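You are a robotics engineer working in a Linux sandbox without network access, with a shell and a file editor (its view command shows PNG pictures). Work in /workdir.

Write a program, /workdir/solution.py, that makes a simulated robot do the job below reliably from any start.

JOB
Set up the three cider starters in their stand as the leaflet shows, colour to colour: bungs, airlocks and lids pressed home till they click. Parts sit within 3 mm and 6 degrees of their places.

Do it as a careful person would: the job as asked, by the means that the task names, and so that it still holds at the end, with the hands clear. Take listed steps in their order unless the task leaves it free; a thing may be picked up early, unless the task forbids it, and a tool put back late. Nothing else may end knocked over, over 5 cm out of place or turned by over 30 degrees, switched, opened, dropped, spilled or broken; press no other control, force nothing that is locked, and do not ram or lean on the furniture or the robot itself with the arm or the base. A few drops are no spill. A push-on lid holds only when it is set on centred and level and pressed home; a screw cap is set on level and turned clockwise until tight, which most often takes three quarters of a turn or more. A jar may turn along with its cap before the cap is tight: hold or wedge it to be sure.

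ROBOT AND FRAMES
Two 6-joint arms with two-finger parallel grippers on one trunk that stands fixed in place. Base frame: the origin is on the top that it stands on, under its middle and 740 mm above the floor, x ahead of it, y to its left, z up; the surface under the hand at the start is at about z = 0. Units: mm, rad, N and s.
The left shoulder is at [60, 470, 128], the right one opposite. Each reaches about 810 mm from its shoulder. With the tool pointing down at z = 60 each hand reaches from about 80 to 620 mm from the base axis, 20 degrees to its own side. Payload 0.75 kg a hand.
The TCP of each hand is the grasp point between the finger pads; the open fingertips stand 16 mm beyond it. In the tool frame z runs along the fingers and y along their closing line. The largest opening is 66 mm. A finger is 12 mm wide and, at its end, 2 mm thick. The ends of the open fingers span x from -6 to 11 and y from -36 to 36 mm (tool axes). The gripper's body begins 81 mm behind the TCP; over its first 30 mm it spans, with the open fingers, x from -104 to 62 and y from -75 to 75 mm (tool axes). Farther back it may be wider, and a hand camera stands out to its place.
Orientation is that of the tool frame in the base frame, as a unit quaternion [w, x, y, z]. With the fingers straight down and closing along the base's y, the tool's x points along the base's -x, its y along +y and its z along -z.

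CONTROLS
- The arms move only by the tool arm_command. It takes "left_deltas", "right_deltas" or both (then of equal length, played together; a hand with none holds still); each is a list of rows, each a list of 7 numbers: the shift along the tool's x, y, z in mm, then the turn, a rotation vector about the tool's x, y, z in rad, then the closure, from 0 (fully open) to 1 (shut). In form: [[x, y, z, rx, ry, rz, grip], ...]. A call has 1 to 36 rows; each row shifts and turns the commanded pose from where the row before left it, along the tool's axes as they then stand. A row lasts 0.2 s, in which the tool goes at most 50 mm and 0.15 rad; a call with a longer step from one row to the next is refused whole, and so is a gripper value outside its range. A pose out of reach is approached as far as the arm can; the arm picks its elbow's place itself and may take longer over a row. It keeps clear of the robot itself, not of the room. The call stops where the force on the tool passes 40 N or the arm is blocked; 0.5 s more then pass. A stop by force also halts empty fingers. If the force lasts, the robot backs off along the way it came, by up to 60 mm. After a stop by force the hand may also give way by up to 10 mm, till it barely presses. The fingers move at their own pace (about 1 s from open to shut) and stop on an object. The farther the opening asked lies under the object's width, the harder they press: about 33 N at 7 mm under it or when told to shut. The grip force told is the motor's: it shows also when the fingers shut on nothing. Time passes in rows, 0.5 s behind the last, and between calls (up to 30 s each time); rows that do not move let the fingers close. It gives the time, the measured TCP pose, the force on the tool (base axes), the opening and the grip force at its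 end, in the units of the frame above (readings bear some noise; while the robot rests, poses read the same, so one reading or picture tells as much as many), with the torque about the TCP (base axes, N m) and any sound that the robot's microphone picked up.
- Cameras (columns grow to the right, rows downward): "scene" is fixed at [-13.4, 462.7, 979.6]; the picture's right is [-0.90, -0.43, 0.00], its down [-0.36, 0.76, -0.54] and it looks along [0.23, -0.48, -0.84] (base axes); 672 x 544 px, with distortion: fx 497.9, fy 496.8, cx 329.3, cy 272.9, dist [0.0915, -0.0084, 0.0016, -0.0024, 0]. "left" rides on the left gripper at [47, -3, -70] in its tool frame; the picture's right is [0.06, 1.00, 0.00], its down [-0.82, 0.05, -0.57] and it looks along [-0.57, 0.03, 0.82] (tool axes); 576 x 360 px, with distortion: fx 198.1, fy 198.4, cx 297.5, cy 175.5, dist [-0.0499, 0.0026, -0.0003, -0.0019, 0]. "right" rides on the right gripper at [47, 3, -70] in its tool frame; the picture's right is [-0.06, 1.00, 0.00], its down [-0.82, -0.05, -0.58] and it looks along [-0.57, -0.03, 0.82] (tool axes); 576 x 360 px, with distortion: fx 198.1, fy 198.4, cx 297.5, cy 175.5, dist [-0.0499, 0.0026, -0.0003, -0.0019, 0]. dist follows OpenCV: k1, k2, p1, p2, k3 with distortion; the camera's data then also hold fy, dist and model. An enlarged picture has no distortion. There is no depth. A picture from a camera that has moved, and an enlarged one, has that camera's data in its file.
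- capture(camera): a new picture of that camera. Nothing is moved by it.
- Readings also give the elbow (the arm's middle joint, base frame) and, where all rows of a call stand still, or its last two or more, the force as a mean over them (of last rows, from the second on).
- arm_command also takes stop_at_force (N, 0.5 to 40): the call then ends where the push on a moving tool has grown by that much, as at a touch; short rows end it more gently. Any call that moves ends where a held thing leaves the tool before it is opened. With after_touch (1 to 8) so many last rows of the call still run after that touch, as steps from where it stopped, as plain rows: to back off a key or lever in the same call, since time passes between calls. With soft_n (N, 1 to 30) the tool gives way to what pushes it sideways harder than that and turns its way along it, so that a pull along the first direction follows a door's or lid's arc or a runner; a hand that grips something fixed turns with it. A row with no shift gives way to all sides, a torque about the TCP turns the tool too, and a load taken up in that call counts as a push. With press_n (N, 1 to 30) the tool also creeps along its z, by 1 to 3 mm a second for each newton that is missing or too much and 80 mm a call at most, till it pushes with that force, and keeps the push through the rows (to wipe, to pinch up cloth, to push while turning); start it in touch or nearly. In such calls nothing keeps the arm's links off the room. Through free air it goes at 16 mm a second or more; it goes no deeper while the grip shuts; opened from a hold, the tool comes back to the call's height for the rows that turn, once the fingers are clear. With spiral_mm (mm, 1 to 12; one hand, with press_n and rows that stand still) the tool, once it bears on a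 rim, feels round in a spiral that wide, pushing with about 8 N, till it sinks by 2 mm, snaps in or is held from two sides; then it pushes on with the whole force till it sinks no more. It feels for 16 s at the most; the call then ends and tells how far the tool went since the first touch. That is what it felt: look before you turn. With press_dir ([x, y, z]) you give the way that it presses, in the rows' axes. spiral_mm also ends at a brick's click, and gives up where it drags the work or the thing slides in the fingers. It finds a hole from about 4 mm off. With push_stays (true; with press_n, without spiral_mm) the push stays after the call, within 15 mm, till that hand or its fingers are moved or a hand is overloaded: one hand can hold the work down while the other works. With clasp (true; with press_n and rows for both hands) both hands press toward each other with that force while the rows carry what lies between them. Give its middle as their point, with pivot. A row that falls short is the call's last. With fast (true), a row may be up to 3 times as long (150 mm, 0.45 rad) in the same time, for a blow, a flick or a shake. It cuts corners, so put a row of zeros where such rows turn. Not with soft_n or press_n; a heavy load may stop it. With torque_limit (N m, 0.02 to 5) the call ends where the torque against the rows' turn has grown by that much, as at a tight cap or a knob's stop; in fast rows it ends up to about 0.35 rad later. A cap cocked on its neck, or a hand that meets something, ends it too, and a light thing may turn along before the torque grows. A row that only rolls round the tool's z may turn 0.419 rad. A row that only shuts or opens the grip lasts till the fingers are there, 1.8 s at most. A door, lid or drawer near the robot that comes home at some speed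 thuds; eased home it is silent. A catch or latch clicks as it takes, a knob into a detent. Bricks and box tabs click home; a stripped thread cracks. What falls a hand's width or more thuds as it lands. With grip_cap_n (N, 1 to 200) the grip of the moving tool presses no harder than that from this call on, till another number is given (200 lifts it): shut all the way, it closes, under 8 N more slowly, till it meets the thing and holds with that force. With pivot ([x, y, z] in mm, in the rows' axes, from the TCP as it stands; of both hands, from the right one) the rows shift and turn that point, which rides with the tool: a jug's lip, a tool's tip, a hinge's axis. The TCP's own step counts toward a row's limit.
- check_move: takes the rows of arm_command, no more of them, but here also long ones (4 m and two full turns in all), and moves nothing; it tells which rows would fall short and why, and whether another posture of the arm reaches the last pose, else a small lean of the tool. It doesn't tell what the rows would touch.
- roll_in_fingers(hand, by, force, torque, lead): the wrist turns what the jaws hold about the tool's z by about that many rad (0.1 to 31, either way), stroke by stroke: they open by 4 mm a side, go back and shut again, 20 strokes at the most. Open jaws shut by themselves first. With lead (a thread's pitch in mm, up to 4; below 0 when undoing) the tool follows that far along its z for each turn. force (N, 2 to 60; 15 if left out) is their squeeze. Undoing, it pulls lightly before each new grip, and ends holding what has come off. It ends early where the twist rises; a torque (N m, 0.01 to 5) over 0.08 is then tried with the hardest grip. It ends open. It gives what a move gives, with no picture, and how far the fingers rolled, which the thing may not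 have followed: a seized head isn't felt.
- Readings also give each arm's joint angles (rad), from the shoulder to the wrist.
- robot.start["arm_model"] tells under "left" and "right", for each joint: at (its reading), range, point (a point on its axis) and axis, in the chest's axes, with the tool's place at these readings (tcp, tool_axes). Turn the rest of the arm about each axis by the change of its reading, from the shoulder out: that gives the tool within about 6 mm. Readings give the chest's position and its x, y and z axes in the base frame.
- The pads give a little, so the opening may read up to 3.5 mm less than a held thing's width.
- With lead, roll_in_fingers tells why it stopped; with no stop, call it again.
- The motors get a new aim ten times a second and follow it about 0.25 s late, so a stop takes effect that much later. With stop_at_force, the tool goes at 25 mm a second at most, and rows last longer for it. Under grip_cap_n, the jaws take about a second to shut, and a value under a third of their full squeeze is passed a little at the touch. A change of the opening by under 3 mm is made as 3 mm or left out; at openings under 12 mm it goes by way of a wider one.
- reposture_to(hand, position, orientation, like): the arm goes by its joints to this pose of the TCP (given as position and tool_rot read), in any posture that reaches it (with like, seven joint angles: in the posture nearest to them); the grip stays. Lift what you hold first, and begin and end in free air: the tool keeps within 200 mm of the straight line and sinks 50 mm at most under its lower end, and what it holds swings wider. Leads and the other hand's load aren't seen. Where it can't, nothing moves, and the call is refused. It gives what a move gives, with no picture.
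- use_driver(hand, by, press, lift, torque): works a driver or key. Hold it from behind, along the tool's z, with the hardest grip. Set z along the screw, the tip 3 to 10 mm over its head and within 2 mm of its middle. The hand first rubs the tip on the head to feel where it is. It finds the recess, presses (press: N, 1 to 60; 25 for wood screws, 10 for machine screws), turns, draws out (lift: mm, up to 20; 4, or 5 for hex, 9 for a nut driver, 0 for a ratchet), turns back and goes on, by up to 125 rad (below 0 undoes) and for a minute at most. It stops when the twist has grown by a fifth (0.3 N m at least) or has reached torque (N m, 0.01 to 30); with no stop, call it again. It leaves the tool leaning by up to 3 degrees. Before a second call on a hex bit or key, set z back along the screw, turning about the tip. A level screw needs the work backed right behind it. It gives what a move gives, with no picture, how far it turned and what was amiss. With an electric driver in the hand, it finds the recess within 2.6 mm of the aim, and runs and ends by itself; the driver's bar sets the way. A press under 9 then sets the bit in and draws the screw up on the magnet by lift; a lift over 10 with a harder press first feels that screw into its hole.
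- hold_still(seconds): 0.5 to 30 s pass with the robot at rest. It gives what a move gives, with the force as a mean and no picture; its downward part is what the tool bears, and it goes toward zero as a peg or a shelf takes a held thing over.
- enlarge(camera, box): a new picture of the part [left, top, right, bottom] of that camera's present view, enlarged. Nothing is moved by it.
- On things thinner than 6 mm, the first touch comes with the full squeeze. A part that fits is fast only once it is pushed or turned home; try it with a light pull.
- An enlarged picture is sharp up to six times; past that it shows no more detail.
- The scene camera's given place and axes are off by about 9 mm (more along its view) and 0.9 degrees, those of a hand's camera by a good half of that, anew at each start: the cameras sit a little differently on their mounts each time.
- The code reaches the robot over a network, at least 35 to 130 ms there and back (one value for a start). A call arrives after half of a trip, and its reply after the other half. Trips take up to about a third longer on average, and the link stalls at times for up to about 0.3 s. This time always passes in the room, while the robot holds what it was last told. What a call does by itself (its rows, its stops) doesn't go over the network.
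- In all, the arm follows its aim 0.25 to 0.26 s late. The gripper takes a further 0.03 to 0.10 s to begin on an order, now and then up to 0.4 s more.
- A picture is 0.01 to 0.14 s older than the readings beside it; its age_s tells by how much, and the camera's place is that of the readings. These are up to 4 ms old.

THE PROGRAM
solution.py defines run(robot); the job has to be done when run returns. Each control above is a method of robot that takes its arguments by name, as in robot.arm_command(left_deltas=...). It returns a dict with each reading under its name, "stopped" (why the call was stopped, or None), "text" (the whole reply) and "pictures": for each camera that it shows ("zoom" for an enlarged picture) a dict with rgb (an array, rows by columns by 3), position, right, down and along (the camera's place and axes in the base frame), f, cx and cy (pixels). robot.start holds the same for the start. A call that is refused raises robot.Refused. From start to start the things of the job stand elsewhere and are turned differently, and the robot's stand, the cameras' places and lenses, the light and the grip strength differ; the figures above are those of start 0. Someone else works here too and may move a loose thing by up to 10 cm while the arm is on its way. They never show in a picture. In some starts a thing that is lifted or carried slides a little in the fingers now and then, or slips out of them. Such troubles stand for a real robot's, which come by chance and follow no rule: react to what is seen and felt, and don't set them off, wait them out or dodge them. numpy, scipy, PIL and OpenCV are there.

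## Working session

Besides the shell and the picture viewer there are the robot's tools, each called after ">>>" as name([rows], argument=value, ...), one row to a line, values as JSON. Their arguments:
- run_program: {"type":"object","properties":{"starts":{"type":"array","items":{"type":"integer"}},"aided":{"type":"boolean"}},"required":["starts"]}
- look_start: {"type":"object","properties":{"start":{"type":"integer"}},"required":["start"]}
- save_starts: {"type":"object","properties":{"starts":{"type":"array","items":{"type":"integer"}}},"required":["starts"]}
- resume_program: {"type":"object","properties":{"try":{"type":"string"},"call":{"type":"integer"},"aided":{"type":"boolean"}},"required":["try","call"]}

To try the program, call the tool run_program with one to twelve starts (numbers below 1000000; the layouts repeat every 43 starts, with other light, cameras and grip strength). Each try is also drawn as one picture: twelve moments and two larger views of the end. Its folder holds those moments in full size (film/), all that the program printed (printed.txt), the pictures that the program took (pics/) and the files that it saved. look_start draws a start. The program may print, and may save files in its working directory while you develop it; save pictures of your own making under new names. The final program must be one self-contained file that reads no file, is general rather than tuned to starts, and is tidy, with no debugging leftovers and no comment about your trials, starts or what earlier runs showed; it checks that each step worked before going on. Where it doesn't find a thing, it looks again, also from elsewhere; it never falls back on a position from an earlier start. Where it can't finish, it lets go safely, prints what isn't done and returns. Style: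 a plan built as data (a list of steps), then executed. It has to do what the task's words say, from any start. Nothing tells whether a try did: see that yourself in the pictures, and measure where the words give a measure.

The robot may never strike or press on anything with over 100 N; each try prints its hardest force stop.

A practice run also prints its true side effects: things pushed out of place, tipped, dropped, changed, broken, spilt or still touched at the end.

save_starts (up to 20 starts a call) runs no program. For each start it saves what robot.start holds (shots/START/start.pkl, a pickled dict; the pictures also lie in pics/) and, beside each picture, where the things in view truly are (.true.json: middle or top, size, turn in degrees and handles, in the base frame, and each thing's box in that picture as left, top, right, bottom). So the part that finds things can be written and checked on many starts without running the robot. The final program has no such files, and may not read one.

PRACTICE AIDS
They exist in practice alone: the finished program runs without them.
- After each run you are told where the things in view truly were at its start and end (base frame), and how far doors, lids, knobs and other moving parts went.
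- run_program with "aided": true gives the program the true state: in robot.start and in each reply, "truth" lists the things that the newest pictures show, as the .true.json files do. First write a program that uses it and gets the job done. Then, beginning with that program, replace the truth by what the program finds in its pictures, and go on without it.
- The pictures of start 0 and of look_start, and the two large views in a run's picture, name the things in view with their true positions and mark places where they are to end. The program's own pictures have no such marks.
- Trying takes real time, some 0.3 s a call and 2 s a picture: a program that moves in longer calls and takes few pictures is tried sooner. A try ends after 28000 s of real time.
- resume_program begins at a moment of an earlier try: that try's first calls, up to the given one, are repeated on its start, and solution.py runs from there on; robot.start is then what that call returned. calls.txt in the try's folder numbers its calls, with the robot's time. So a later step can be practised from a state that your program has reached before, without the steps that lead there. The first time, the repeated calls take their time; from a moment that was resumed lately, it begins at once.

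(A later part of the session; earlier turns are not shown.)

```bash
cd /workdir && cat src/10_base.py src/20_vision.py
```

```text
"""Sets up the three cider starters in their stand, in the leaflet's order.

The hand cameras find the things by their colour and outline.  The same
sightings calibrate both arms.  Each step of PLAN fetches one part, by way of
the table if one arm cannot do it alone, fits it and checks that it is home.
Units are mm, rad and N, in the base frame unless said otherwise.
"""
from dataclasses import dataclass, field

import cv2
import numpy as np
from scipy.sparse.csgraph import dijkstra
from scipy.spatial.transform import Rotation

COLOURS = ("yellow", "green", "red")
KINDS = ("bottle", "bung", "airlock", "bell", "lid")
HANDS = ("left", "right")
X, Y, Z = np.eye(3)
DOWN = np.diag([-1.0, 1.0, -1.0])


class Trouble(Exception):
    """A move or a check did not turn out as planned."""


# ---------------------------------------------------------------- geometry

def rot(vector):
    vector = np.asarray(vector, float)
    return Rotation.from_rotvec(vector.reshape(-1, 3)).as_matrix().reshape(vector.shape[:-1] + (3, 3))


def rotvec(matrix):
    return Rotation.from_matrix(matrix).as_rotvec()


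def norm(v):
    return np.linalg.norm(v, axis=-1)


def unit(v):
    return v / np.maximum(norm(v), 1e-12)[..., None]


def ramp(value, low, high):
    return np.clip((value - low) / (high - low), 0, 1)


def wrap(angle):
    return (angle + np.pi) % (2 * np.pi) - np.pi


def skew(v):
    return np.array([[0, -v[2], v[1]], [v[2], 0, -v[0]], [-v[1], v[0], 0]])


def swing(a, b):
    """The shortest turn, as a rotation vector, from direction a to direction b."""
    cross = np.cross(a, b)
    return unit(cross) * np.arctan2(norm(cross), a @ b)


def heading(yaw):
    return np.array([np.cos(yaw), np.sin(yaw), 0.0])


def grid(*axes):
    return np.stack(np.meshgrid(*axes, indexing="ij"), -1).reshape(-1, len(axes)).astype(float)


def frame(position=(0, 0, 0), rotation=np.eye(3)):
    """Poses as 4 x 4 matrices."""
    position, rotation = np.asarray(position, float), np.asarray(rotation, float)
    pose = np.zeros(np.broadcast_shapes(position.shape[:-1], rotation.shape[:-2]) + (4, 4))
    pose[..., :3, :3], pose[..., :3, 3], pose[..., 3, 3] = rotation, position, 1
    return pose


def inverse(pose):
    return np.linalg.inv(pose)


def place(pose, points):
    return points @ np.swapaxes(pose[..., :3, :3], -1, -2) + pose[..., None, :3, 3]


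def origin(pose):
    return pose[..., :3, 3]


def axis(pose):
    return pose[..., :3, 2]


def nudge(pose, shift=(0, 0, 0), turn=(0, 0, 0)):
    """The pose shifted, and turned about its own origin, along the outer axes."""
    return frame(origin(pose) + shift, rot(turn) @ pose[..., :3, :3])


def gap(a, b):
    """The shift and the turn that lead from pose a to pose b."""
    return np.r_[origin(b) - origin(a), rotvec(b[:3, :3] @ a[:3, :3].T)]


def hand_pose(yaw, lean=0.0):
    """Fingers down, or leaning towards the heading yaw; the camera is on the near side."""
    return rot(np.multiply.outer(yaw, Z)) @ rot(np.multiply.outer(lean, -Y)) @ DOWN


# ------------------------------------------------------------------ shapes

def rings(*profile):
    """Points on circles about z, given as (radius, height)."""
    t = np.linspace(0, 2 * np.pi, 48, endpoint=False)
    return np.vstack([np.c_[r * np.cos(t), r * np.sin(t), np.full(len(t), z)] for r, z in profile])


@dataclass
class Edge:
    """A feature to look for: a convex body's outline, or with `inner` a line that has that point inside."""
    points: np.ndarray
    ink: str = "own"
    inner: np.ndarray = None
    near_side: bool = False


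def rim(radius, z, ink="any", near_side=False):
    points = rings((radius, z))
    return Edge(np.r_[points, points[:1]], ink, np.array([0, 0, z]), near_side)


def finger_edges(opening):
    line = np.array([[14.9, 17.6, -20], [7.7, 1.5, 16], [7.7, 0, 16], [-2.3, 0, 16], [-15.2, 3.6, -20]])
    line = line + Y * opening / 2
    return [Edge(line * [1, s, 1], "dark", (line[0] + line[4]) * [0.5, 0.5 * s, 0.5]) for s in (1, -1)]


SOCKETS = {"yellow": -95.0, "green": 0.0, "red": 95.0}
OUTLINES = {
    "stand": [Edge(grid([-150, 150], [-48, 48], [-16, 16]), "wood")]
    + [Edge(grid([x - 35, x + 35], [-46, -35], [16.2]), colour) for colour, x in SOCKETS.items()],
    "bottle": [Edge(rings((25.5, -57), (25.5, 15)), "any"), Edge(rings((28.2, -25), (28.2, 5)), "any"),
               rim(28.2, -25, near_side=True), rim(28.2, 5, near_side=True), rim(25.5, 15, near_side=True)],
    "bung": [Edge(rings((16.5, -1), (16.5, 12), (15.5, 13))), Edge(rings((10.5, -13), (11.7, -10), (11.7, -1)))],
    "airlock": [Edge(rings((17, -13), (17, 33))), Edge(rings((3, -33), (4, -30), (4, -13)))],
    "bell": [Edge(rings((11, -17), (11, 17)))],
    "lid": [Edge(rings((20.5, -5.5), (20.5, 4.5), (19.5, 5.5)))],
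}
RESTS = {"stand": [(0, 16)], "holder": [(0, 13)], "leaflet": [(0, 0)], "bottle": [(0, 61)],
         "bung": [(0, 13)], "airlock": [(np.pi / 2, 17)], "bell": [(0, 17)], "lid": [(0, 5.5)]}


# ------------------------------------------------------------------ vision

class View:
    """One picture, its camera's pose, and how strongly each pixel shows each colour ("ink")."""

    def __init__(self, picture, light=None):
        self.rgb = np.asarray(picture["rgb"])
        self.size = np.array(self.rgb.shape[1::-1])
        axes = np.c_[picture["right"], picture["down"], picture["along"]]
        self.told = self.pose = frame(picture["position"], Rotation.from_matrix(axes).as_matrix())
        self.focal = np.array([picture["f"], picture.get("fy", picture["f"])])
        self.middle = np.array([picture["cx"], picture["cy"]])
        self.distortion = picture.get("dist", [0] * 5)
        self.light = self.table_light() if light is None else light
        self.ink = self.inks()

    def shades(self):
        smooth = cv2.GaussianBlur(self.rgb.astype(np.float32), (0, 0), 0.8) + 4
        red, green, blue = np.moveaxis(smooth, 2, 0)
        return np.log(red / green), np.log(blue / green), green

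    def table_light(self):
        """The table's tint and brightness, against which all colours are judged."""
        a, b, level = self.shades()
        table = (a > 0) & (a < 0.3) & (b < -0.15) & (b > -0.5) & (level > 0.55 * np.percentile(level, 85))
        table |= table.sum() < 500
        return np.array([np.median(c[table]) for c in (a, b, level)], np.float32)

    def inks(self):
        a, b, level = self.shades()
        a, b, level = a - self.light[0], b - self.light[1], level / self.light[2]
        ink = {
            "red": ramp(a, 0.2, 0.5) * ramp(b, -0.2, 0) * ramp(level * np.exp(a), 0.22, 0.4),
            "green": ramp(-a, 0.2, 0.4) * ramp(-b, -0.2, -0.05),
            "yellow": ramp(-b, 0.12, 0.36) * ramp(-abs(a - 0.06), -0.3, -0.15),
            "white": ramp(b, 0.05, 0.17) * ramp(level, 0.4, 0.6) * ramp(-abs(a + 0.1), -0.25, -0.15),
            "wood": ramp(-level, -0.75, -0.55) * ramp(a, -0.05, 0.05),
            "table": ramp(-abs(a), -0.14, -0.08) * ramp(-abs(b), -0.16, -0.09) * ramp(level, 0.4, 0.55),
        }
        ink["level"] = ramp(level / cv2.GaussianBlur(level, (0, 0), 12), 0.6, 1.4)
        ink["juice"] = np.maximum.reduce([ramp(-b, 0.1, 0.3), ink["red"], ink["green"]])
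        ink["dark"] = ramp(-level, -0.65, -0.42) * (1 - ink["juice"]) * ramp(-a, -0.2, -0.08)
        _, labels = cv2.connectedComponents(cv2.morphologyEx(np.uint8(ink["dark"] > 0.6), cv2.MORPH_OPEN, np.ones((5, 5))))
        fingers = np.isin(labels, np.r_[labels[-1], labels[:, 0], labels[:, -1]]) & (labels > 0)
        ink["blocked"] = cv2.dilate(np.uint8(fingers), np.ones((7, 7)))
        return {name: (value * 255.0).astype(np.uint8) for name, value in ink.items()}

    def distort(self, flat):
        k1, k2, p1, p2, _ = self.distortion
        x, y = flat[..., 0], flat[..., 1]
        r = np.minimum(x * x + y * y, 6)
        skewed = np.stack([2 * p1 * x * y + p2 * (r + 2 * x * x), p1 * (r + 2 * y * y) + 2 * p2 * x * y], -1)
        return flat * (1 + k1 * r + k2 * r * r)[..., None] + skewed

    def local(self, points):
        return (points - origin(self.pose)) @ self.pose[:3, :3]

    def project(self, points):
        local = self.local(points)
        flat = np.clip(local[..., :2] / np.maximum(local[..., 2:], 1e-3), -4, 4)
        return self.distort(flat) * self.focal + self.middle

    def ground(self, pixel, z):
        """Where the ray through a pixel meets the height z; None if it does not go down."""
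        flat = seen = (np.asarray(pixel) - self.middle) / self.focal
        for _ in range(8):
            flat = flat + seen - self.distort(flat)
        ray = unit(self.pose[:3, :3] @ np.r_[flat, 1])
        return origin(self.pose) + ray * (z - self.pose[2, 3]) / ray[2] if ray[2] < -0.2 else None

    def sample(self, image, pixels):
        flat = pixels.reshape(-1, 2).astype(np.float32)
        padded = np.resize(flat, (len(flat) // 1024 + 1, 1024, 2))
        values = cv2.remap(image, padded, None, cv2.INTER_LINEAR, borderMode=cv2.BORDER_REPLICATE)
        return values.reshape(-1, *image.shape[2:])[:len(flat)].reshape(pixels.shape[:-1] + image.shape[2:]) / 255.0

    def inside(self, pixels):
        return ((pixels > 3) & (pixels < self.size - 4)).all(-1)

    def sees(self, pixels):
        return self.inside(pixels) & (self.sample(self.ink["blocked"], pixels) < 0.5)

    def hull(self, edge, pose):
        """The corners of a convex body's outline; None if it reaches behind the camera."""
        local = self.local(place(pose, edge.points))
        if local[:, 2].min() < 8:
            return None
        return edge.points[cv2.convexHull((local[:, :2] / local[:, 2:] * 500).astype(np.float32), returnPoints=False)[:, 0]]

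    def contour(self, edges, colour, pose):
        """Points along a shape's edges: (ink, points in the shape's frame, pixels, outward normals)."""
        found = []
        hulls = [None if e.inner is not None else self.hull(e, pose) for e in edges]
        for edge, hull in zip(edges, hulls):
            if edge.inner is None and hull is None:
                continue
            line = edge.points if hull is None else np.r_[hull, hull[:1]]
            local = self.local(place(pose, line))
            depth = np.maximum(local[:, 2:], 8)
            run = np.r_[0, np.cumsum(norm(np.diff(local[:, :2] / depth, axis=0)))] * self.focal[0]
            count = int(np.clip(run[-1] / 2.5, 12, 140))
            at = (np.arange(count) + 0.5) * run[-1] / count
            k = np.clip(np.searchsorted(run, at) - 1, 0, len(line) - 2)
            share = ((at - run[k]) / np.maximum(run[k + 1] - run[k], 1e-9))[:, None]
            share = share * depth[k] / (share * depth[k] + (1 - share) * depth[k + 1])
            points = line[k] + share * (line[k + 1] - line[k])
            pixels = self.project(place(pose, points))
            along = unit(self.project(place(pose, points + 0.05 * unit(line[k + 1] - line[k]))) - pixels)
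            normals = along[:, ::-1] * [1, -1]
            keep = self.inside(pixels)
            if hull is None:
                outward = self.project(place(pose, points + 0.01 * (points - edge.inner))) - pixels
                normals = normals * np.sign((normals * outward).sum(1))[:, None]
                if edge.near_side:
                    camera = place(inverse(pose), origin(self.pose)[None])
                    keep &= (unit(points - edge.inner) * unit(camera - points)).sum(1) > 0.02
            for other, body in zip(edges, hulls):
                if hull is not None and body is not None and other is not edge and other.ink == edge.ink:
                    polygon = self.project(place(pose, body)).astype(np.float32)
                    keep &= [cv2.pointPolygonTest(polygon, tuple(p), True) < -1.0 for p in pixels]
            found.append((colour if edge.ink == "own" else edge.ink, points, pixels, normals, keep))
        return found

    def step(self, ink, pixels, normals, width=2.0):
        """How much the ink falls off across the given contour points."""
        if ink == "any":
            change = self.sample(self.rgb, pixels - normals * width) - self.sample(self.rgb, pixels + normals * width)
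            return np.minimum(norm(change) * 1000 / self.light[2], 1)
        return self.sample(self.ink[ink], pixels - normals * width) - self.sample(self.ink[ink], pixels + normals * width)

    def nearest_edges(self, ink, pixels, normals, reach):
        """The offsets along the normals to the edges in the picture, and which of them are clear."""
        offsets = np.arange(-reach, reach + 0.1, 0.5)
        across = normals[:, None]
        line = pixels[:, None] + across * offsets[:, None]
        strength = sum(self.step(ink, line, across, width) for width in (1.0, 2.0)) / 2
        best = np.argmax(strength * (1 - 0.4 * (offsets / reach) ** 2), 1)
        offset = offsets[best]
        for _ in range(2):
            colours = self.sample(self.rgb, pixels[:, None] + across * (offset[:, None] + np.arange(-3, 3.1, 0.5))[..., None])
            outer = colours[:, -3:].mean(1, keepdims=True)
            contrast = colours[:, :3].mean(1, keepdims=True) - outer
            share = np.clip(((colours - outer) * contrast).sum(2) / ((contrast ** 2).sum(2) + 1e-9), 0, 1)
            offset = offset + np.clip((share.sum(1) - 6.5) / 2, -1, 1)
        return offset, (strength.max(1) > 0.25) & (norm(contrast[:, 0]) * 255 > 0.07 * self.light[2])

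    def trace(self, edges, colour, pose, reach):
        """Matches a shape's contour: (points, pixels found, normals, points in sight, points in all)."""
        parts, in_sight, total = [np.zeros((0, 7))], 0, 0
        for ink, points, pixels, normals, keep in self.contour(edges, colour, pose):
            total += (keep | ~self.inside(pixels)).sum()
            if ink != "dark":
                keep = keep & self.sees(pixels)
            if keep.any():
                points, pixels, normals = points[keep], pixels[keep], normals[keep]
                offset, clear = self.nearest_edges(ink, pixels, normals, reach)
                parts.append(np.c_[points, pixels + normals * offset[:, None], normals][clear])
                in_sight += keep.sum()
        return (*np.split(np.vstack(parts), [3, 5], axis=1), in_sight, total)

    def silhouette(self, edges, pose):
        mask = np.zeros(self.rgb.shape[:2], np.uint8)
        for hull in (self.hull(e, pose) for e in edges if e.inner is None):
            if hull is not None:
                cv2.fillPoly(mask, [np.round(self.project(place(pose, hull)) * 8).astype(np.int32)], 1, shift=3)
        return mask > 0


@dataclass
class Fit:
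    """A fitted pose; `support` is the share of the contour in sight that lies on edges in the picture."""
    pose: np.ndarray
    support: float = 0.0
    in_sight: float = 0.0
    information: np.ndarray = None
    pull: np.ndarray = None


def fit_shape(views, edges, colour, guess, spread, reaches=(5, 3, 2)):
    """Moves a shape from `guess`, which is good to `spread` (shift, turn), onto its edges in the views."""
    prior = np.diag(1 / np.r_[spread, 0.3] ** 2)
    pose, swell = guess, 0.0
    for reach in reaches:
        traces = [view.trace(edges, colour, pose, reach) for view in views]
        if sum(len(t[0]) for t in traces) < 8:
            return Fit(guess)
        for _ in range(2):
            steps = np.r_[np.zeros((1, 6)), np.diag([0.01] * 3 + [1e-4] * 3)]
            poses = nudge(pose, steps[:, :3], steps[:, 3:])
            misses = np.hstack([((view.project(place(poses, points)) - pixels) * normals).sum(-1)
                                for view, (points, pixels, normals, _, _) in zip(views, traces)])
            slope = np.c_[(misses[1:] - misses[0]).T / steps[1:].sum(1), np.ones(misses.shape[1])]
            miss = misses[0] + swell
            weight = 1 / (1 + (miss / (0.3 * reach)) ** 2) / 0.5 ** 2
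            information, pull = slope.T @ (slope * weight[:, None]), slope.T @ (weight * miss)
            change = -np.linalg.solve(information + prior, pull + prior @ np.r_[gap(guess, pose), swell])
            pose, swell = nudge(pose, change[:3], change[3:6]), swell + change[6]
    pull = pull + information @ change
    pull[6] += prior[6, 6] * swell
    coupling = information[:6, 6] / (information[6, 6] + prior[6, 6])
    in_sight = sum(t[3] for t in traces)
    return Fit(pose, (abs(miss + slope @ change) < 1.2).sum() / in_sight, in_sight / sum(t[4] for t in traces),
               information[:6, :6] - np.outer(coupling, information[6, :6]), pull[:6] - coupling * pull[6])


def best_shift(views, edges, colour, pose, shifts, width=2.0):
    """The pose, moved by that one of the shifts which puts most of the contour on edges."""
    score = np.zeros(len(shifts))
    for view in views:
        for ink, points, _, normals, keep in view.contour(edges, colour, pose):
            keep[1::2] = False
            if keep.any():
                pixels = view.project(place(pose, points[keep]) + shifts[:, None])
                score += (view.step(ink, pixels, normals[keep], width) * view.inside(pixels)).sum(1)
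    return nudge(pose, shifts[np.argmax(score)])



def rest_poses(kind, yaws=12):
    """The ways in which a small part can rest on the table, over the origin."""
    poses = []
    for tilt, z in RESTS[kind]:
        lying = 0.1 < tilt < 3
        for yaw in np.arange(yaws if lying else 1) * 2 * np.pi / yaws:
            poses.append(frame(z * Z, rot(yaw * Z) @ rot(tilt * Y)))
    return poses


def blobs(view, colour):
    """The patches of one colour that could be a small part on the table: (mask, middle)."""
    mask = cv2.morphologyEx(np.uint8(view.ink[colour] > 110), cv2.MORPH_CLOSE, np.ones((3, 3)))
    count, labels, stats, middles = cv2.connectedComponentsWithStats(mask)
    for k in range(1, count):
        spot = view.ground(middles[k], 15)
        if spot is None or stats[k, 4] < 50:
            continue
        local = view.local(spot)
        area = stats[k, 4] * local[2] ** 3 / norm(local) / view.focal.prod()
        if norm(local) < 620 and 220 < area < 2900:
            outline = cv2.findContours(np.uint8(labels == k), cv2.RETR_EXTERNAL, cv2.CHAIN_APPROX_SIMPLE)[0]
            blob = cv2.drawContours(np.zeros_like(mask), outline, -1, 1, -1)
            around = cv2.dilate(blob, np.ones((13, 13))) > cv2.dilate(blob, np.ones((7, 7)))
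            if np.mean(np.maximum(view.ink["table"], view.ink["wood"])[around]) > 130:
                yield blob > 0, middles[k]


def overlap(view, blob, kind, pose):
    shape = view.silhouette(OUTLINES[kind], pose)
    return (shape & blob).sum() / max((shape | blob).sum(), 1)


def recognise(view, colour, blob, middle, doubt):
    """The kind of part that matches a blob best, as (overlap, kind, fit); the camera's pose is good to `doubt`."""
    best = (0, None, None)
    for kind in ("bell",) if colour == "white" else ("bung", "airlock", "lid"):
        guesses = [nudge(pose, view.ground(middle, pose[2, 3]) * [1, 1, 0]) for pose in rest_poses(kind)]
        scores = [overlap(view, blob, kind, pose) for pose in guesses]
        for k in np.argsort(scores)[::-1][:3]:
            if scores[k] > max(0.5, max(scores) - 0.1):
                spread = [10, 10, doubt[0], doubt[1], doubt[1], 0.3]
                fit = fit_shape([view], OUTLINES[kind], colour, guesses[k], spread, (4, 3, 2))
                score = overlap(view, blob, kind, fit.pose) * fit.support
                if score > best[0]:
                    best = (score, kind, fit)
    return best


def small_parts(view, doubt=(1.5, 0.01)):
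    """The small parts that lie free in a view, as (score, kind, colour, fit)."""
    for colour in COLOURS + ("white",):
        for blob, middle in blobs(view, colour):
            score, kind, fit = recognise(view, colour, blob, middle, doubt)
            if kind and fit.in_sight > 0.6:
                yield score, kind, colour, fit


def facing(views, pose):
    """The views that have a place in sight."""
    return [v for v in views if v.local(origin(pose))[2] > 0 and norm(v.local(origin(pose))) < 620 and v.sees(v.project(origin(pose)[None]))[0]]


def top_view(views, inks, z):
    """The inks at height z over the cells of TABLE, as the views that see a cell best show them."""
    points = grid(*TABLE, [z])
    total, weights = np.zeros((len(points), len(inks))), np.full(len(points), 1e-3)
    for view in views:
        local = view.local(points)
        near = np.flatnonzero((local[:, 2] > 0.45 * norm(local)) & (norm(local) < 750))
        pixels = view.project(points[near])
        weight = view.sees(pixels) * (300 / norm(local[near])) ** 4
        total[near] += view.sample(np.dstack([view.ink[name] for name in inks] * 2)[..., :max(len(inks), 2)], pixels)[:, :len(inks)] * weight[:, None]
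        weights[near] += weight
    return dict(zip(inks, np.float32(total / weights[:, None]).T.reshape(-1, len(TABLE[0]), len(TABLE[1]))))


def match(views, z, probes, yaws):
    """The score and pose of the best place for a flat pattern of probes (ink, weight, points) at height z."""
    maps = top_view(views, list(dict.fromkeys(ink for ink, _, _ in probes)), z)
    cell, best = TABLE[0][1] - TABLE[0][0], (-np.inf, None)
    for yaw in yaws:
        score = 0
        for ink, weight, points in probes:
            cells = np.round(points @ rot(yaw * Z)[:2, :2].T / cell).astype(int)
            half = abs(cells).max()
            kernel = np.zeros((2 * half + 1,) * 2, np.float32)
            np.add.at(kernel, tuple((cells + half).T), weight / len(points))
            score = score + cv2.filter2D(maps[ink], -1, kernel, borderType=cv2.BORDER_CONSTANT)
        i, j = np.unravel_index(np.argmax(score), score.shape)
        if score[i, j] > best[0]:
            best = (score[i, j], frame([TABLE[0][i], TABLE[1][j], 0], rot(yaw * Z)))
    return best


def span(low, high, step=4):
    return np.arange(low, high + 0.1, step)


TABLE = (span(-160, 840), span(-900, 900))
PATTERNS = {
    "stand": (32, [(colour, 0.25, grid(span(x - 30, x + 30), [-42, -39])) for colour, x in SOCKETS.items()]
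              + [("wood", 0.25, grid(span(-140, 140, 8), [-28, 40])), ("wood", -0.25, grid(span(-140, 140, 8), [-66, 66]))],
              np.radians(span(0, 357, 3))),
    "holder": (26, [("level", 1, grid(span(-80, 80), [-17, -13, 13, 17])), ("level", -0.8, grid(span(-80, 80), [-27, 27])),
                    ("level", 0.6, grid([-80, -72, -28, 28, 72, 80], span(-12, 12))), ("level", -0.2, grid([-90, 90], span(-16, 16))),
                    ("level", -0.6, grid([-55, 0, 55], [0]))], np.radians(span(0, 175, 5))),
    "leaflet": (0, [("white", 1, grid([6, 14], span(-200, 200, 8))), ("white", -1, grid([-6, -14], span(-200, 200, 8))),
                    ("table", 0.5, grid([-14, 14], [-230, -220, 220, 230])), ("table", 0.5, grid([-14], span(-200, 200, 8)))], np.radians(span(-40, 40, 2))),
}


PATTERN_SCORES = {"stand": 0.55, "holder": 0.5, "leaflet": 0.9}
LEAFLET_LEAN = 0.33


def bottle_votes(views, cells):
    """For upright bottles standing on the cells: how well the views agree, and the band's red and green."""
    votes, weights = np.zeros((len(cells), 3)), np.full(len(cells), 0.7)
    for view in views:
        towards = origin(view.pose) - cells - 40 * Z
        local = -towards @ view.pose[:3, :3]
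        near = np.flatnonzero((local[:, 2] > 0.45 * norm(local)) & (norm(local) < 650) & (unit(towards)[:, 2] < 0.92))
        facing = np.arctan2(towards[near, 1], towards[near, 0])[:, None]

        def probe(ink, radius, angles, heights):
            a, z = grid(angles, heights).T
            ring = np.stack([radius * np.cos(facing + a), radius * np.sin(facing + a), z + 0 * facing], -1)
            return view.sample(view.ink[ink], view.project(cells[near, None] + ring))

        seen = view.sees(view.project(cells[near] + 30 * Z)) & view.sees(view.project(cells[near] + 5 * Z))
        weights[near] += seen
        juicy = seen & (probe("juice", 25, [0], [20])[:, 0] > 0.2)
        near, facing = near[juicy], facing[juicy]
        if len(near):
            red, green, yellow, white = (probe(ink, 28, span(-1.2, 1.2, 0.3), [40, 51, 62]) for ink in ("red", "green", "yellow", "white"))
            band = np.minimum(red + green + yellow + white, 1).mean(1) * (0.3 + 0.7 * ramp((red + green + white).mean(1), 0.02, 0.15))
            juice = probe("yellow", 25, [-0.9, 0, 0.9], [12, 26]).mean(1) - probe("juice", 36, [-1.5, 0, 1.5], [-2]).mean(1) / 2
            score = band * np.maximum(juice, 0) * (1 - probe("juice", 35, [-1.5, 1.5], [25, 50]).mean(1))
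            votes[near] += score[:, None] * np.c_[np.ones(len(near)), red.mean(1), green.mean(1)]
    return votes[:, 0] / weights, votes[:, 1:] / (votes[:, :1] + 1e-6)


def bottles(views):
    """The bottles that stand in the views, as (score, colour, pose), the surest first."""
    cells = grid(*TABLE, [0])
    votes, bands = bottle_votes(views, cells)
    found = []
    while votes.max() > 0.04 and len(found) < 10:
        k = np.argmax(votes)
        pose = frame(cells[k] + 61 * Z)
        seen = facing(views, pose)
        pose = best_shift(seen, OUTLINES["bottle"], None, pose, grid(span(-12, 12, 2), span(-12, 12, 2), [0]), 1.5)
        fit = fit_shape(seen, OUTLINES["bottle"], None, pose, [5, 5, 0.1, 1e-3, 1e-3, 1e-3], (3, 2, 2))
        found.append((min(votes[k], 0.2) + fit.support, COLOURS[np.argmax([0.07, bands[k, 1], bands[k, 0]])], fit.pose))
        votes[norm(cells - cells[k]) < 45] = 0
    return sorted((f for f in found if f[0] > 0.58), key=lambda f: -f[0])
```

```bash
cd /workdir && cat src/30_kin.py src/40_arm.py src/50_calib.py
```

```text
# -------------------------------------------------------------- kinematics

class Chain:
    """One arm's six joints: pan, shoulder, elbow, roll, wrist and tool roll."""

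    JOINTS = [0, 1, 3, 4, 5, 6]
    TOOL = np.array([[0, 0, 1.0], [0, 1, 0], [-1, 0, 0]])

    def __init__(self, model, chest):
        points, at = np.array(model["point"]), model["at"]
        side = np.sign(model["axis"][0][2])
        self.signs = np.array([side, 1, 1, side, 1, side])
        self.limits = np.array(model["range"])[self.JOINTS]
        self.shoulder = points[1] + chest
        upper = points[3] - points[1]
        self.lengths = norm(np.array([upper, points[5] - points[3], model["tcp"] - points[5]]))
        self.bend = np.arctan2(upper @ heading(side * at[0]), upper[2]) - at[1]

    def angles(self, readings):
        return np.array(readings)[self.JOINTS] * self.signs

    def links(self, q):
        """The tool's pose, and each joint's axis and a point on it."""
        q = np.asarray(q)
        turn = lambda about, angle: rot(np.multiply.outer(angle, about))
        pan = turn(Z, q[..., 0])
        fore = pan @ turn(Y, q[..., 1] + q[..., 2] - np.pi / 2)
        hand = fore @ turn(X, q[..., 3]) @ turn(Y, q[..., 4])
        elbow = self.shoulder + self.lengths[0] * (pan @ turn(Y, q[..., 1] + self.bend))[..., 2]
        wrist = elbow + self.lengths[1] * fore[..., 0]
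        pose = frame(wrist + self.lengths[2] * hand[..., 0], hand @ turn(X, q[..., 5]) @ self.TOOL)
        shoulder = np.broadcast_to(self.shoulder, elbow.shape)
        axes = np.stack([pan[..., 2], pan[..., 1], pan[..., 1], fore[..., 0], hand[..., 1], hand[..., 0]], -2)
        return pose, axes, np.stack([shoulder, shoulder, elbow, wrist, wrist, wrist], -2)

    def pose(self, q):
        return self.links(q)[0]

    def jacobian(self, q):
        pose, axes, points = self.links(q)
        return np.c_[np.cross(axes, origin(pose) - points), axes].T

    def solve(self, pose, flipped=False):
        """The joint angles for tool poses, with the elbow up; NaN where out of reach."""
        upper, fore, tool = self.lengths
        wrist = origin(pose) - tool * axis(pose) - self.shoulder
        pan, span = np.arctan2(wrist[..., 1], wrist[..., 0]), norm(wrist)
        with np.errstate(invalid="ignore"):
            at_shoulder = np.arccos((upper ** 2 + span ** 2 - fore ** 2) / (2 * upper * span))
            at_elbow = np.arccos((upper ** 2 + fore ** 2 - span ** 2) / (2 * upper * fore))
        lift = np.arccos(wrist[..., 2] / span) - at_shoulder - self.bend
        elbow = np.pi - at_elbow + self.bend
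        forearm = rot(np.multiply.outer(pan, Z)) @ rot(np.multiply.outer(np.nan_to_num(lift + elbow) - np.pi / 2, Y))
        rest = np.swapaxes(forearm, -1, -2) @ pose[..., :3, :3] @ self.TOOL.T
        s = np.where(flipped, -1, 1)
        return np.stack([pan, lift, elbow, np.arctan2(s * rest[..., 1, 0], -s * rest[..., 2, 0]),
                         s * np.arccos(np.clip(rest[..., 0, 0], -1, 1)),
                         np.arctan2(s * rest[..., 0, 1], s * rest[..., 0, 2])], -1)

    def room(self, q):
        """How far the joints are from their stops and from the stretched elbow."""
        low = np.maximum(self.limits[:, 0], [-9, -9, self.bend + 0.1, -9, -9, -9])
        return np.nan_to_num(np.minimum(q - low, self.limits[:, 1] - q).min(-1), nan=-1)


# -------------------------------------------------------------------- arms

class Arm:
    """One arm: its readings, its calibration and its moves.  `pose` is where the hand truly is."""

    # Expected size of the errors that calibration finds: the arm's base (shift, turn), five joint
    # offsets, four joints' sag, two link lengths and the camera's mount (shift, turn).
    ERROR_SPREAD = np.r_[[6, 6, 3], np.radians([0.4, 0.4, 1.5]), np.radians([1, 1, 3, 3, 3]),
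                         np.radians([0.15] * 4), [0.7, 0.7], [6, 6, 6], np.radians([0.7] * 3)]
    STICTION = np.array([3.0, 9.0, 7.0, 4.0, 5.0, 4.0]) / 1000
    MAX_ROWS = 36

    def __init__(self, robot, name):
        self.robot, self.name = robot, name
        self.side = 1 if name == "left" else -1
        self.chain = Chain(robot.start["arm_model"][name], np.array(robot.start["chest position"]))
        self.errors = np.zeros(len(self.ERROR_SPREAD))
        self.closure = 0.0
        self.held, self.in_hand = None, None
        self.lag = np.zeros(6)
        self.take(robot.start)
        self.mount = inverse(self.reading) @ View(robot.start["pictures"][name]).told

    def take(self, reply):
        """Keeps the readings of a reply."""
        w, x, y, z = reply[self.name + "_tool_rot"]
        self.reading = frame(reply[self.name + "_position"], Rotation.from_quat([x, y, z, w]).as_matrix())
        q = self.chain.angles(reply[self.name + "_joint angles"])
        for _ in range(2):
            slope = self.chain.jacobian(q) * np.array([10] * 3 + [1500] * 3)[:, None]
            miss = gap(self.chain.pose(q), self.reading) * np.array([10] * 3 + [1500] * 3)
            q = q + np.linalg.solve(slope.T @ slope + np.eye(6) * 500 ** 2, slope.T @ miss)
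        self.q, self.reply = q, reply
        self.opening = reply[self.name + "_gripper_width"]

    def true_pose(self, q, errors=None):
        """Where the hand is at these joint readings."""
        e = self.errors if errors is None else errors
        pose, axes, points = self.chain.links(q)
        levers = np.cross(axes, origin(pose)[..., None, :] - points)[..., 1:5, 2] / 300
        slip = np.zeros(np.broadcast_shapes(np.shape(q), e[..., :6].shape))
        slip[..., 1:] += e[..., 6:11]
        slip[..., 1:5] += e[..., 11:15] * levers
        pose, _, points = self.chain.links(q + slip)
        stretch = (unit(np.diff(points[..., 1:4, :], axis=-2)) * e[..., 15:17, None]).sum(-2)
        tilt = frame(self.chain.shoulder + e[..., :3], rot(e[..., 3:6]))
        return tilt @ frame(stretch - self.chain.shoulder) @ pose

    def camera_in_hand(self, errors=None):
        e = self.errors if errors is None else errors
        return frame(origin(self.mount) + e[..., 17:20], rot(e[..., 20:23]) @ self.mount[:3, :3])

    def camera_pose(self, q, told, errors=None):
        """Where the camera was for a picture that gave its pose as `told`."""
        return (self.true_pose(q, errors) @ inverse(self.chain.pose(q)) @ told @ inverse(self.mount)
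                @ self.camera_in_hand(errors))

    @property
    def pose(self):
        return self.true_pose(self.q) @ inverse(self.chain.pose(self.q)) @ self.reading

    def joints(self, pose, flipped=False):
        """The joint readings at which the hand truly has these poses; NaN where out of reach."""
        e = self.errors
        base = frame(self.chain.shoulder + e[:3], rot(e[3:6])) @ frame(-self.chain.shoulder)
        return self.chain.solve(inverse(base) @ pose, flipped) - np.r_[0, e[6:11]]

    def exact_joints(self, pose, near):
        """The joint readings for one pose, in the posture of the readings `near`."""
        q = np.array(near)
        weights = np.array([1] * 3 + [150] * 3)
        for _ in range(6):
            slope = self.chain.jacobian(q) * weights[:, None]
            miss = gap(self.true_pose(q), pose) * weights
            q = q + np.clip(np.linalg.solve(slope.T @ slope + np.eye(6) * 25, slope.T @ miss), -0.3, 0.3)
        return q

    def command(self, rows, **options):
        reply = self.robot.arm_command(**{self.name + "_deltas": np.asarray(rows, float).tolist()}, **options)
        self.take(reply)
        return reply

    def follow(self, goal, pace=1.0, extra=0.0, **options):
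        """Moves the joints evenly to a goal; `pace` is the share of the top speed.  False if stopped.

        A joint trails its command by its stiction, so one that turns round is told to go that much farther."""
        start, change = self.q, goal - self.q
        lag = np.where(abs(change) > 0.001, np.sign(change) * self.STICTION, self.lag)
        fine = self.chain.pose(np.linspace(start, goal, 13))
        steps = inverse(fine[:-1]) @ fine[1:]
        count = max(norm(origin(steps)).max() * 12 / 36, norm(rotvec(steps[:, :3, :3])).max() * 12 / 0.1, abs(change).max() / 0.13)
        path = np.linspace(start, goal, int(count / pace) + 2) + lag + extra
        path[0] = start + self.lag
        poses = self.chain.pose(path)
        steps = inverse(poses[:-1]) @ poses[1:]
        rows = np.c_[origin(steps), rotvec(steps[:, :3, :3]), np.full(len(steps), self.closure)]
        for part in np.array_split(rows, -(-len(rows) // self.MAX_ROWS)):
            if self.command(part, **options)["stopped"]:
                self.lag = np.zeros(6)
                return False
        self.lag = lag
        return True

    def move(self, goal, pace=1.0, extra=0.0):
        if not self.follow(goal, pace, extra):
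            raise Trouble("the %s hand met something" % self.name)

    def glide(self, pose, pace=0.5):
        """Moves the hand along a straight line."""
        start = self.pose
        way = gap(start, pose)
        for share in np.linspace(0, 1, int(norm(way[:3]) / 70) + 2)[1:]:
            self.move(self.exact_joints(nudge(start, way[:3] * share, way[3:] * share), self.q), pace)

    def settle(self, pose, tolerance=0.7, tries=6):
        """Brings the hand to a pose nearby.  Gives the miss in mm."""
        goal, stuck = self.exact_joints(pose, self.q), False
        for _ in range(tries):
            miss = gap(self.pose, pose)
            if norm(miss[:3]) < tolerance and norm(miss[3:]) < tolerance * 0.015:
                break
            before, change = self.q, goal - self.q
            self.move(goal, 0.4, 0.3 * self.STICTION * np.sign(change) * (stuck & (abs(change) > 0.001)))
            stuck = (abs(self.q - before) < 0.3 * abs(change)) & ((goal - self.q) * change > 0)
        return norm(gap(self.pose, pose)[:3])

    def wait(self, rows=1):
        return self.command([[0] * 6 + [self.closure]] * rows)

    def set_opening(self, opening):
        self.closure = float(np.clip(1 - opening / 66, 0, 1))
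        self.wait()

    def look(self, box=None, light=None):
        """A picture from the hand's camera, whole or enlarged."""
        if box is None:
            picture = self.robot.capture(camera=self.name)["pictures"][self.name]
        else:
            picture = self.robot.enlarge(camera=self.name, box=[int(b) for b in box])["pictures"]["zoom"]
        view = View(picture, light)
        view.arm, view.q = self, self.q
        view.pose = self.camera_pose(self.q, view.told)
        return view

    def zoom(self, wide, points):
        """An enlarged picture of the part of a wide view that holds the given points."""
        pixels = wide.project(points)
        half = np.clip((np.ptp(pixels, axis=0) / 2 / wide.size).max() + 0.03, 0.11, 0.5) * wide.size
        middle = np.clip((pixels.min(0) + pixels.max(0)) / 2, half, wide.size - half)
        return self.look(np.r_[middle - half, middle + half], wide.light)



# ------------------------------------------------------------- calibration

@dataclass(eq=False)
class Landmark:
    """Something that stood still while it was seen: its pose, first guess and the spread of that guess."""
    pose: np.ndarray
    spread: np.ndarray
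    round: bool = True

    def __post_init__(self):
        self.guess = self.pose


class Sighting:
    """What one fit says about a landmark's pose in the camera's frame."""

    def __init__(self, view, landmark, fit, in_hand=False):
        self.arm, self.q, self.told = view.arm, view.q, view.told
        self.landmark, self.in_hand = landmark, in_hand
        self.seen = inverse(view.pose) @ fit.pose
        turn = np.kron(np.eye(2), view.pose[:3, :3].T)
        information, pull = turn @ fit.information @ turn.T, turn @ fit.pull
        ray, noise = origin(self.seen), np.eye(6) * 0.01 ** 2 if in_hand else np.eye(6) * 0.04 ** 2
        noise[:3, :3] = np.eye(3) * (0.2 + 0.002 * norm(ray)) ** 2 + np.outer(ray, ray) * (0.004 + 4e-5 * norm(ray)) ** 2
        dull = np.linalg.inv(np.eye(6) + information @ noise)
        self.root = np.linalg.cholesky((dull @ information + information @ dull.T) / 2 + np.diag([1e-4] * 3 + [1] * 3)).T
        self.offset = np.linalg.solve(self.root.T, dull @ pull)

    def miss(self, camera):
        """The weighted miss, and its slope by a shift and turn of the landmark."""
        now = inverse(camera) @ self.landmark.pose
        change = gap(self.seen, now)
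        if self.landmark.round:
            change[3:] = swing(axis(self.seen), axis(now))
        return self.root @ change + self.offset, self.root @ np.kron(np.eye(2), camera[:3, :3].T)


def calibrate(arms, sightings, limits=(4, 3)):
    """Adjusts the arms' errors and the landmarks to the sightings; misses beyond a limit count little."""
    count = len(Arm.ERROR_SPREAD)
    landmarks = list(dict.fromkeys(s.landmark for s in sightings))
    column = {landmark: 2 * count + 6 * k for k, landmark in enumerate(landmarks)}
    spread = np.hstack([Arm.ERROR_SPREAD] * 2 + [landmark.spread for landmark in landmarks])
    probes = np.r_[np.zeros((1, count)), np.diag(Arm.ERROR_SPREAD * 1e-3)][:, None]
    for limit in limits:
        normal = np.diag(1 / spread ** 2)
        pull = normal @ np.hstack([arm.errors for arm in arms] + [gap(m.guess, m.pose) for m in landmarks])
        for index, arm in enumerate(arms):
            own = [s for s in sightings if s.arm is arm]
            if not own:
                continue
            cameras = arm.camera_pose(np.array([s.q for s in own]), np.array([s.told for s in own]), arm.errors + probes)
            cameras[:, [s.in_hand for s in own]] = arm.camera_in_hand(arm.errors + probes)
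            turns = cameras[1:, :, :3, :3] @ np.swapaxes(cameras[0, :, :3, :3], -1, -2)
            turns = turns[..., [2, 0, 1], [1, 2, 0]] / (Arm.ERROR_SPREAD * 1e-3)[:, None, None]
            shifts = (origin(cameras[1:]) - origin(cameras[0])) / (Arm.ERROR_SPREAD * 1e-3)[:, None, None]
            for k, sighting in enumerate(own):
                miss, slope = sighting.miss(cameras[0, k])
                lever = origin(sighting.landmark.pose) - origin(cameras[0, k])
                slope = np.c_[-slope @ np.c_[shifts[:, k] + np.cross(turns[:, k], lever), turns[:, k]].T, slope]
                at = np.r_[index * count + np.arange(count), column[sighting.landmark] + np.arange(6)]
                sighting.error = norm(miss)
                weight = 1 / (1 + (sighting.error / limit) ** 2)
                normal[np.ix_(at, at)] += weight * slope.T @ slope
                pull[at] += weight * slope.T @ miss
        change = -spread * np.linalg.solve(normal * np.outer(spread, spread), pull * spread)
        for index, arm in enumerate(arms):
            arm.errors = arm.errors + change[index * count:][:count]
        for landmark, k in column.items():
            landmark.pose = nudge(landmark.pose, change[k:k + 3], change[k + 3:k + 6])
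```

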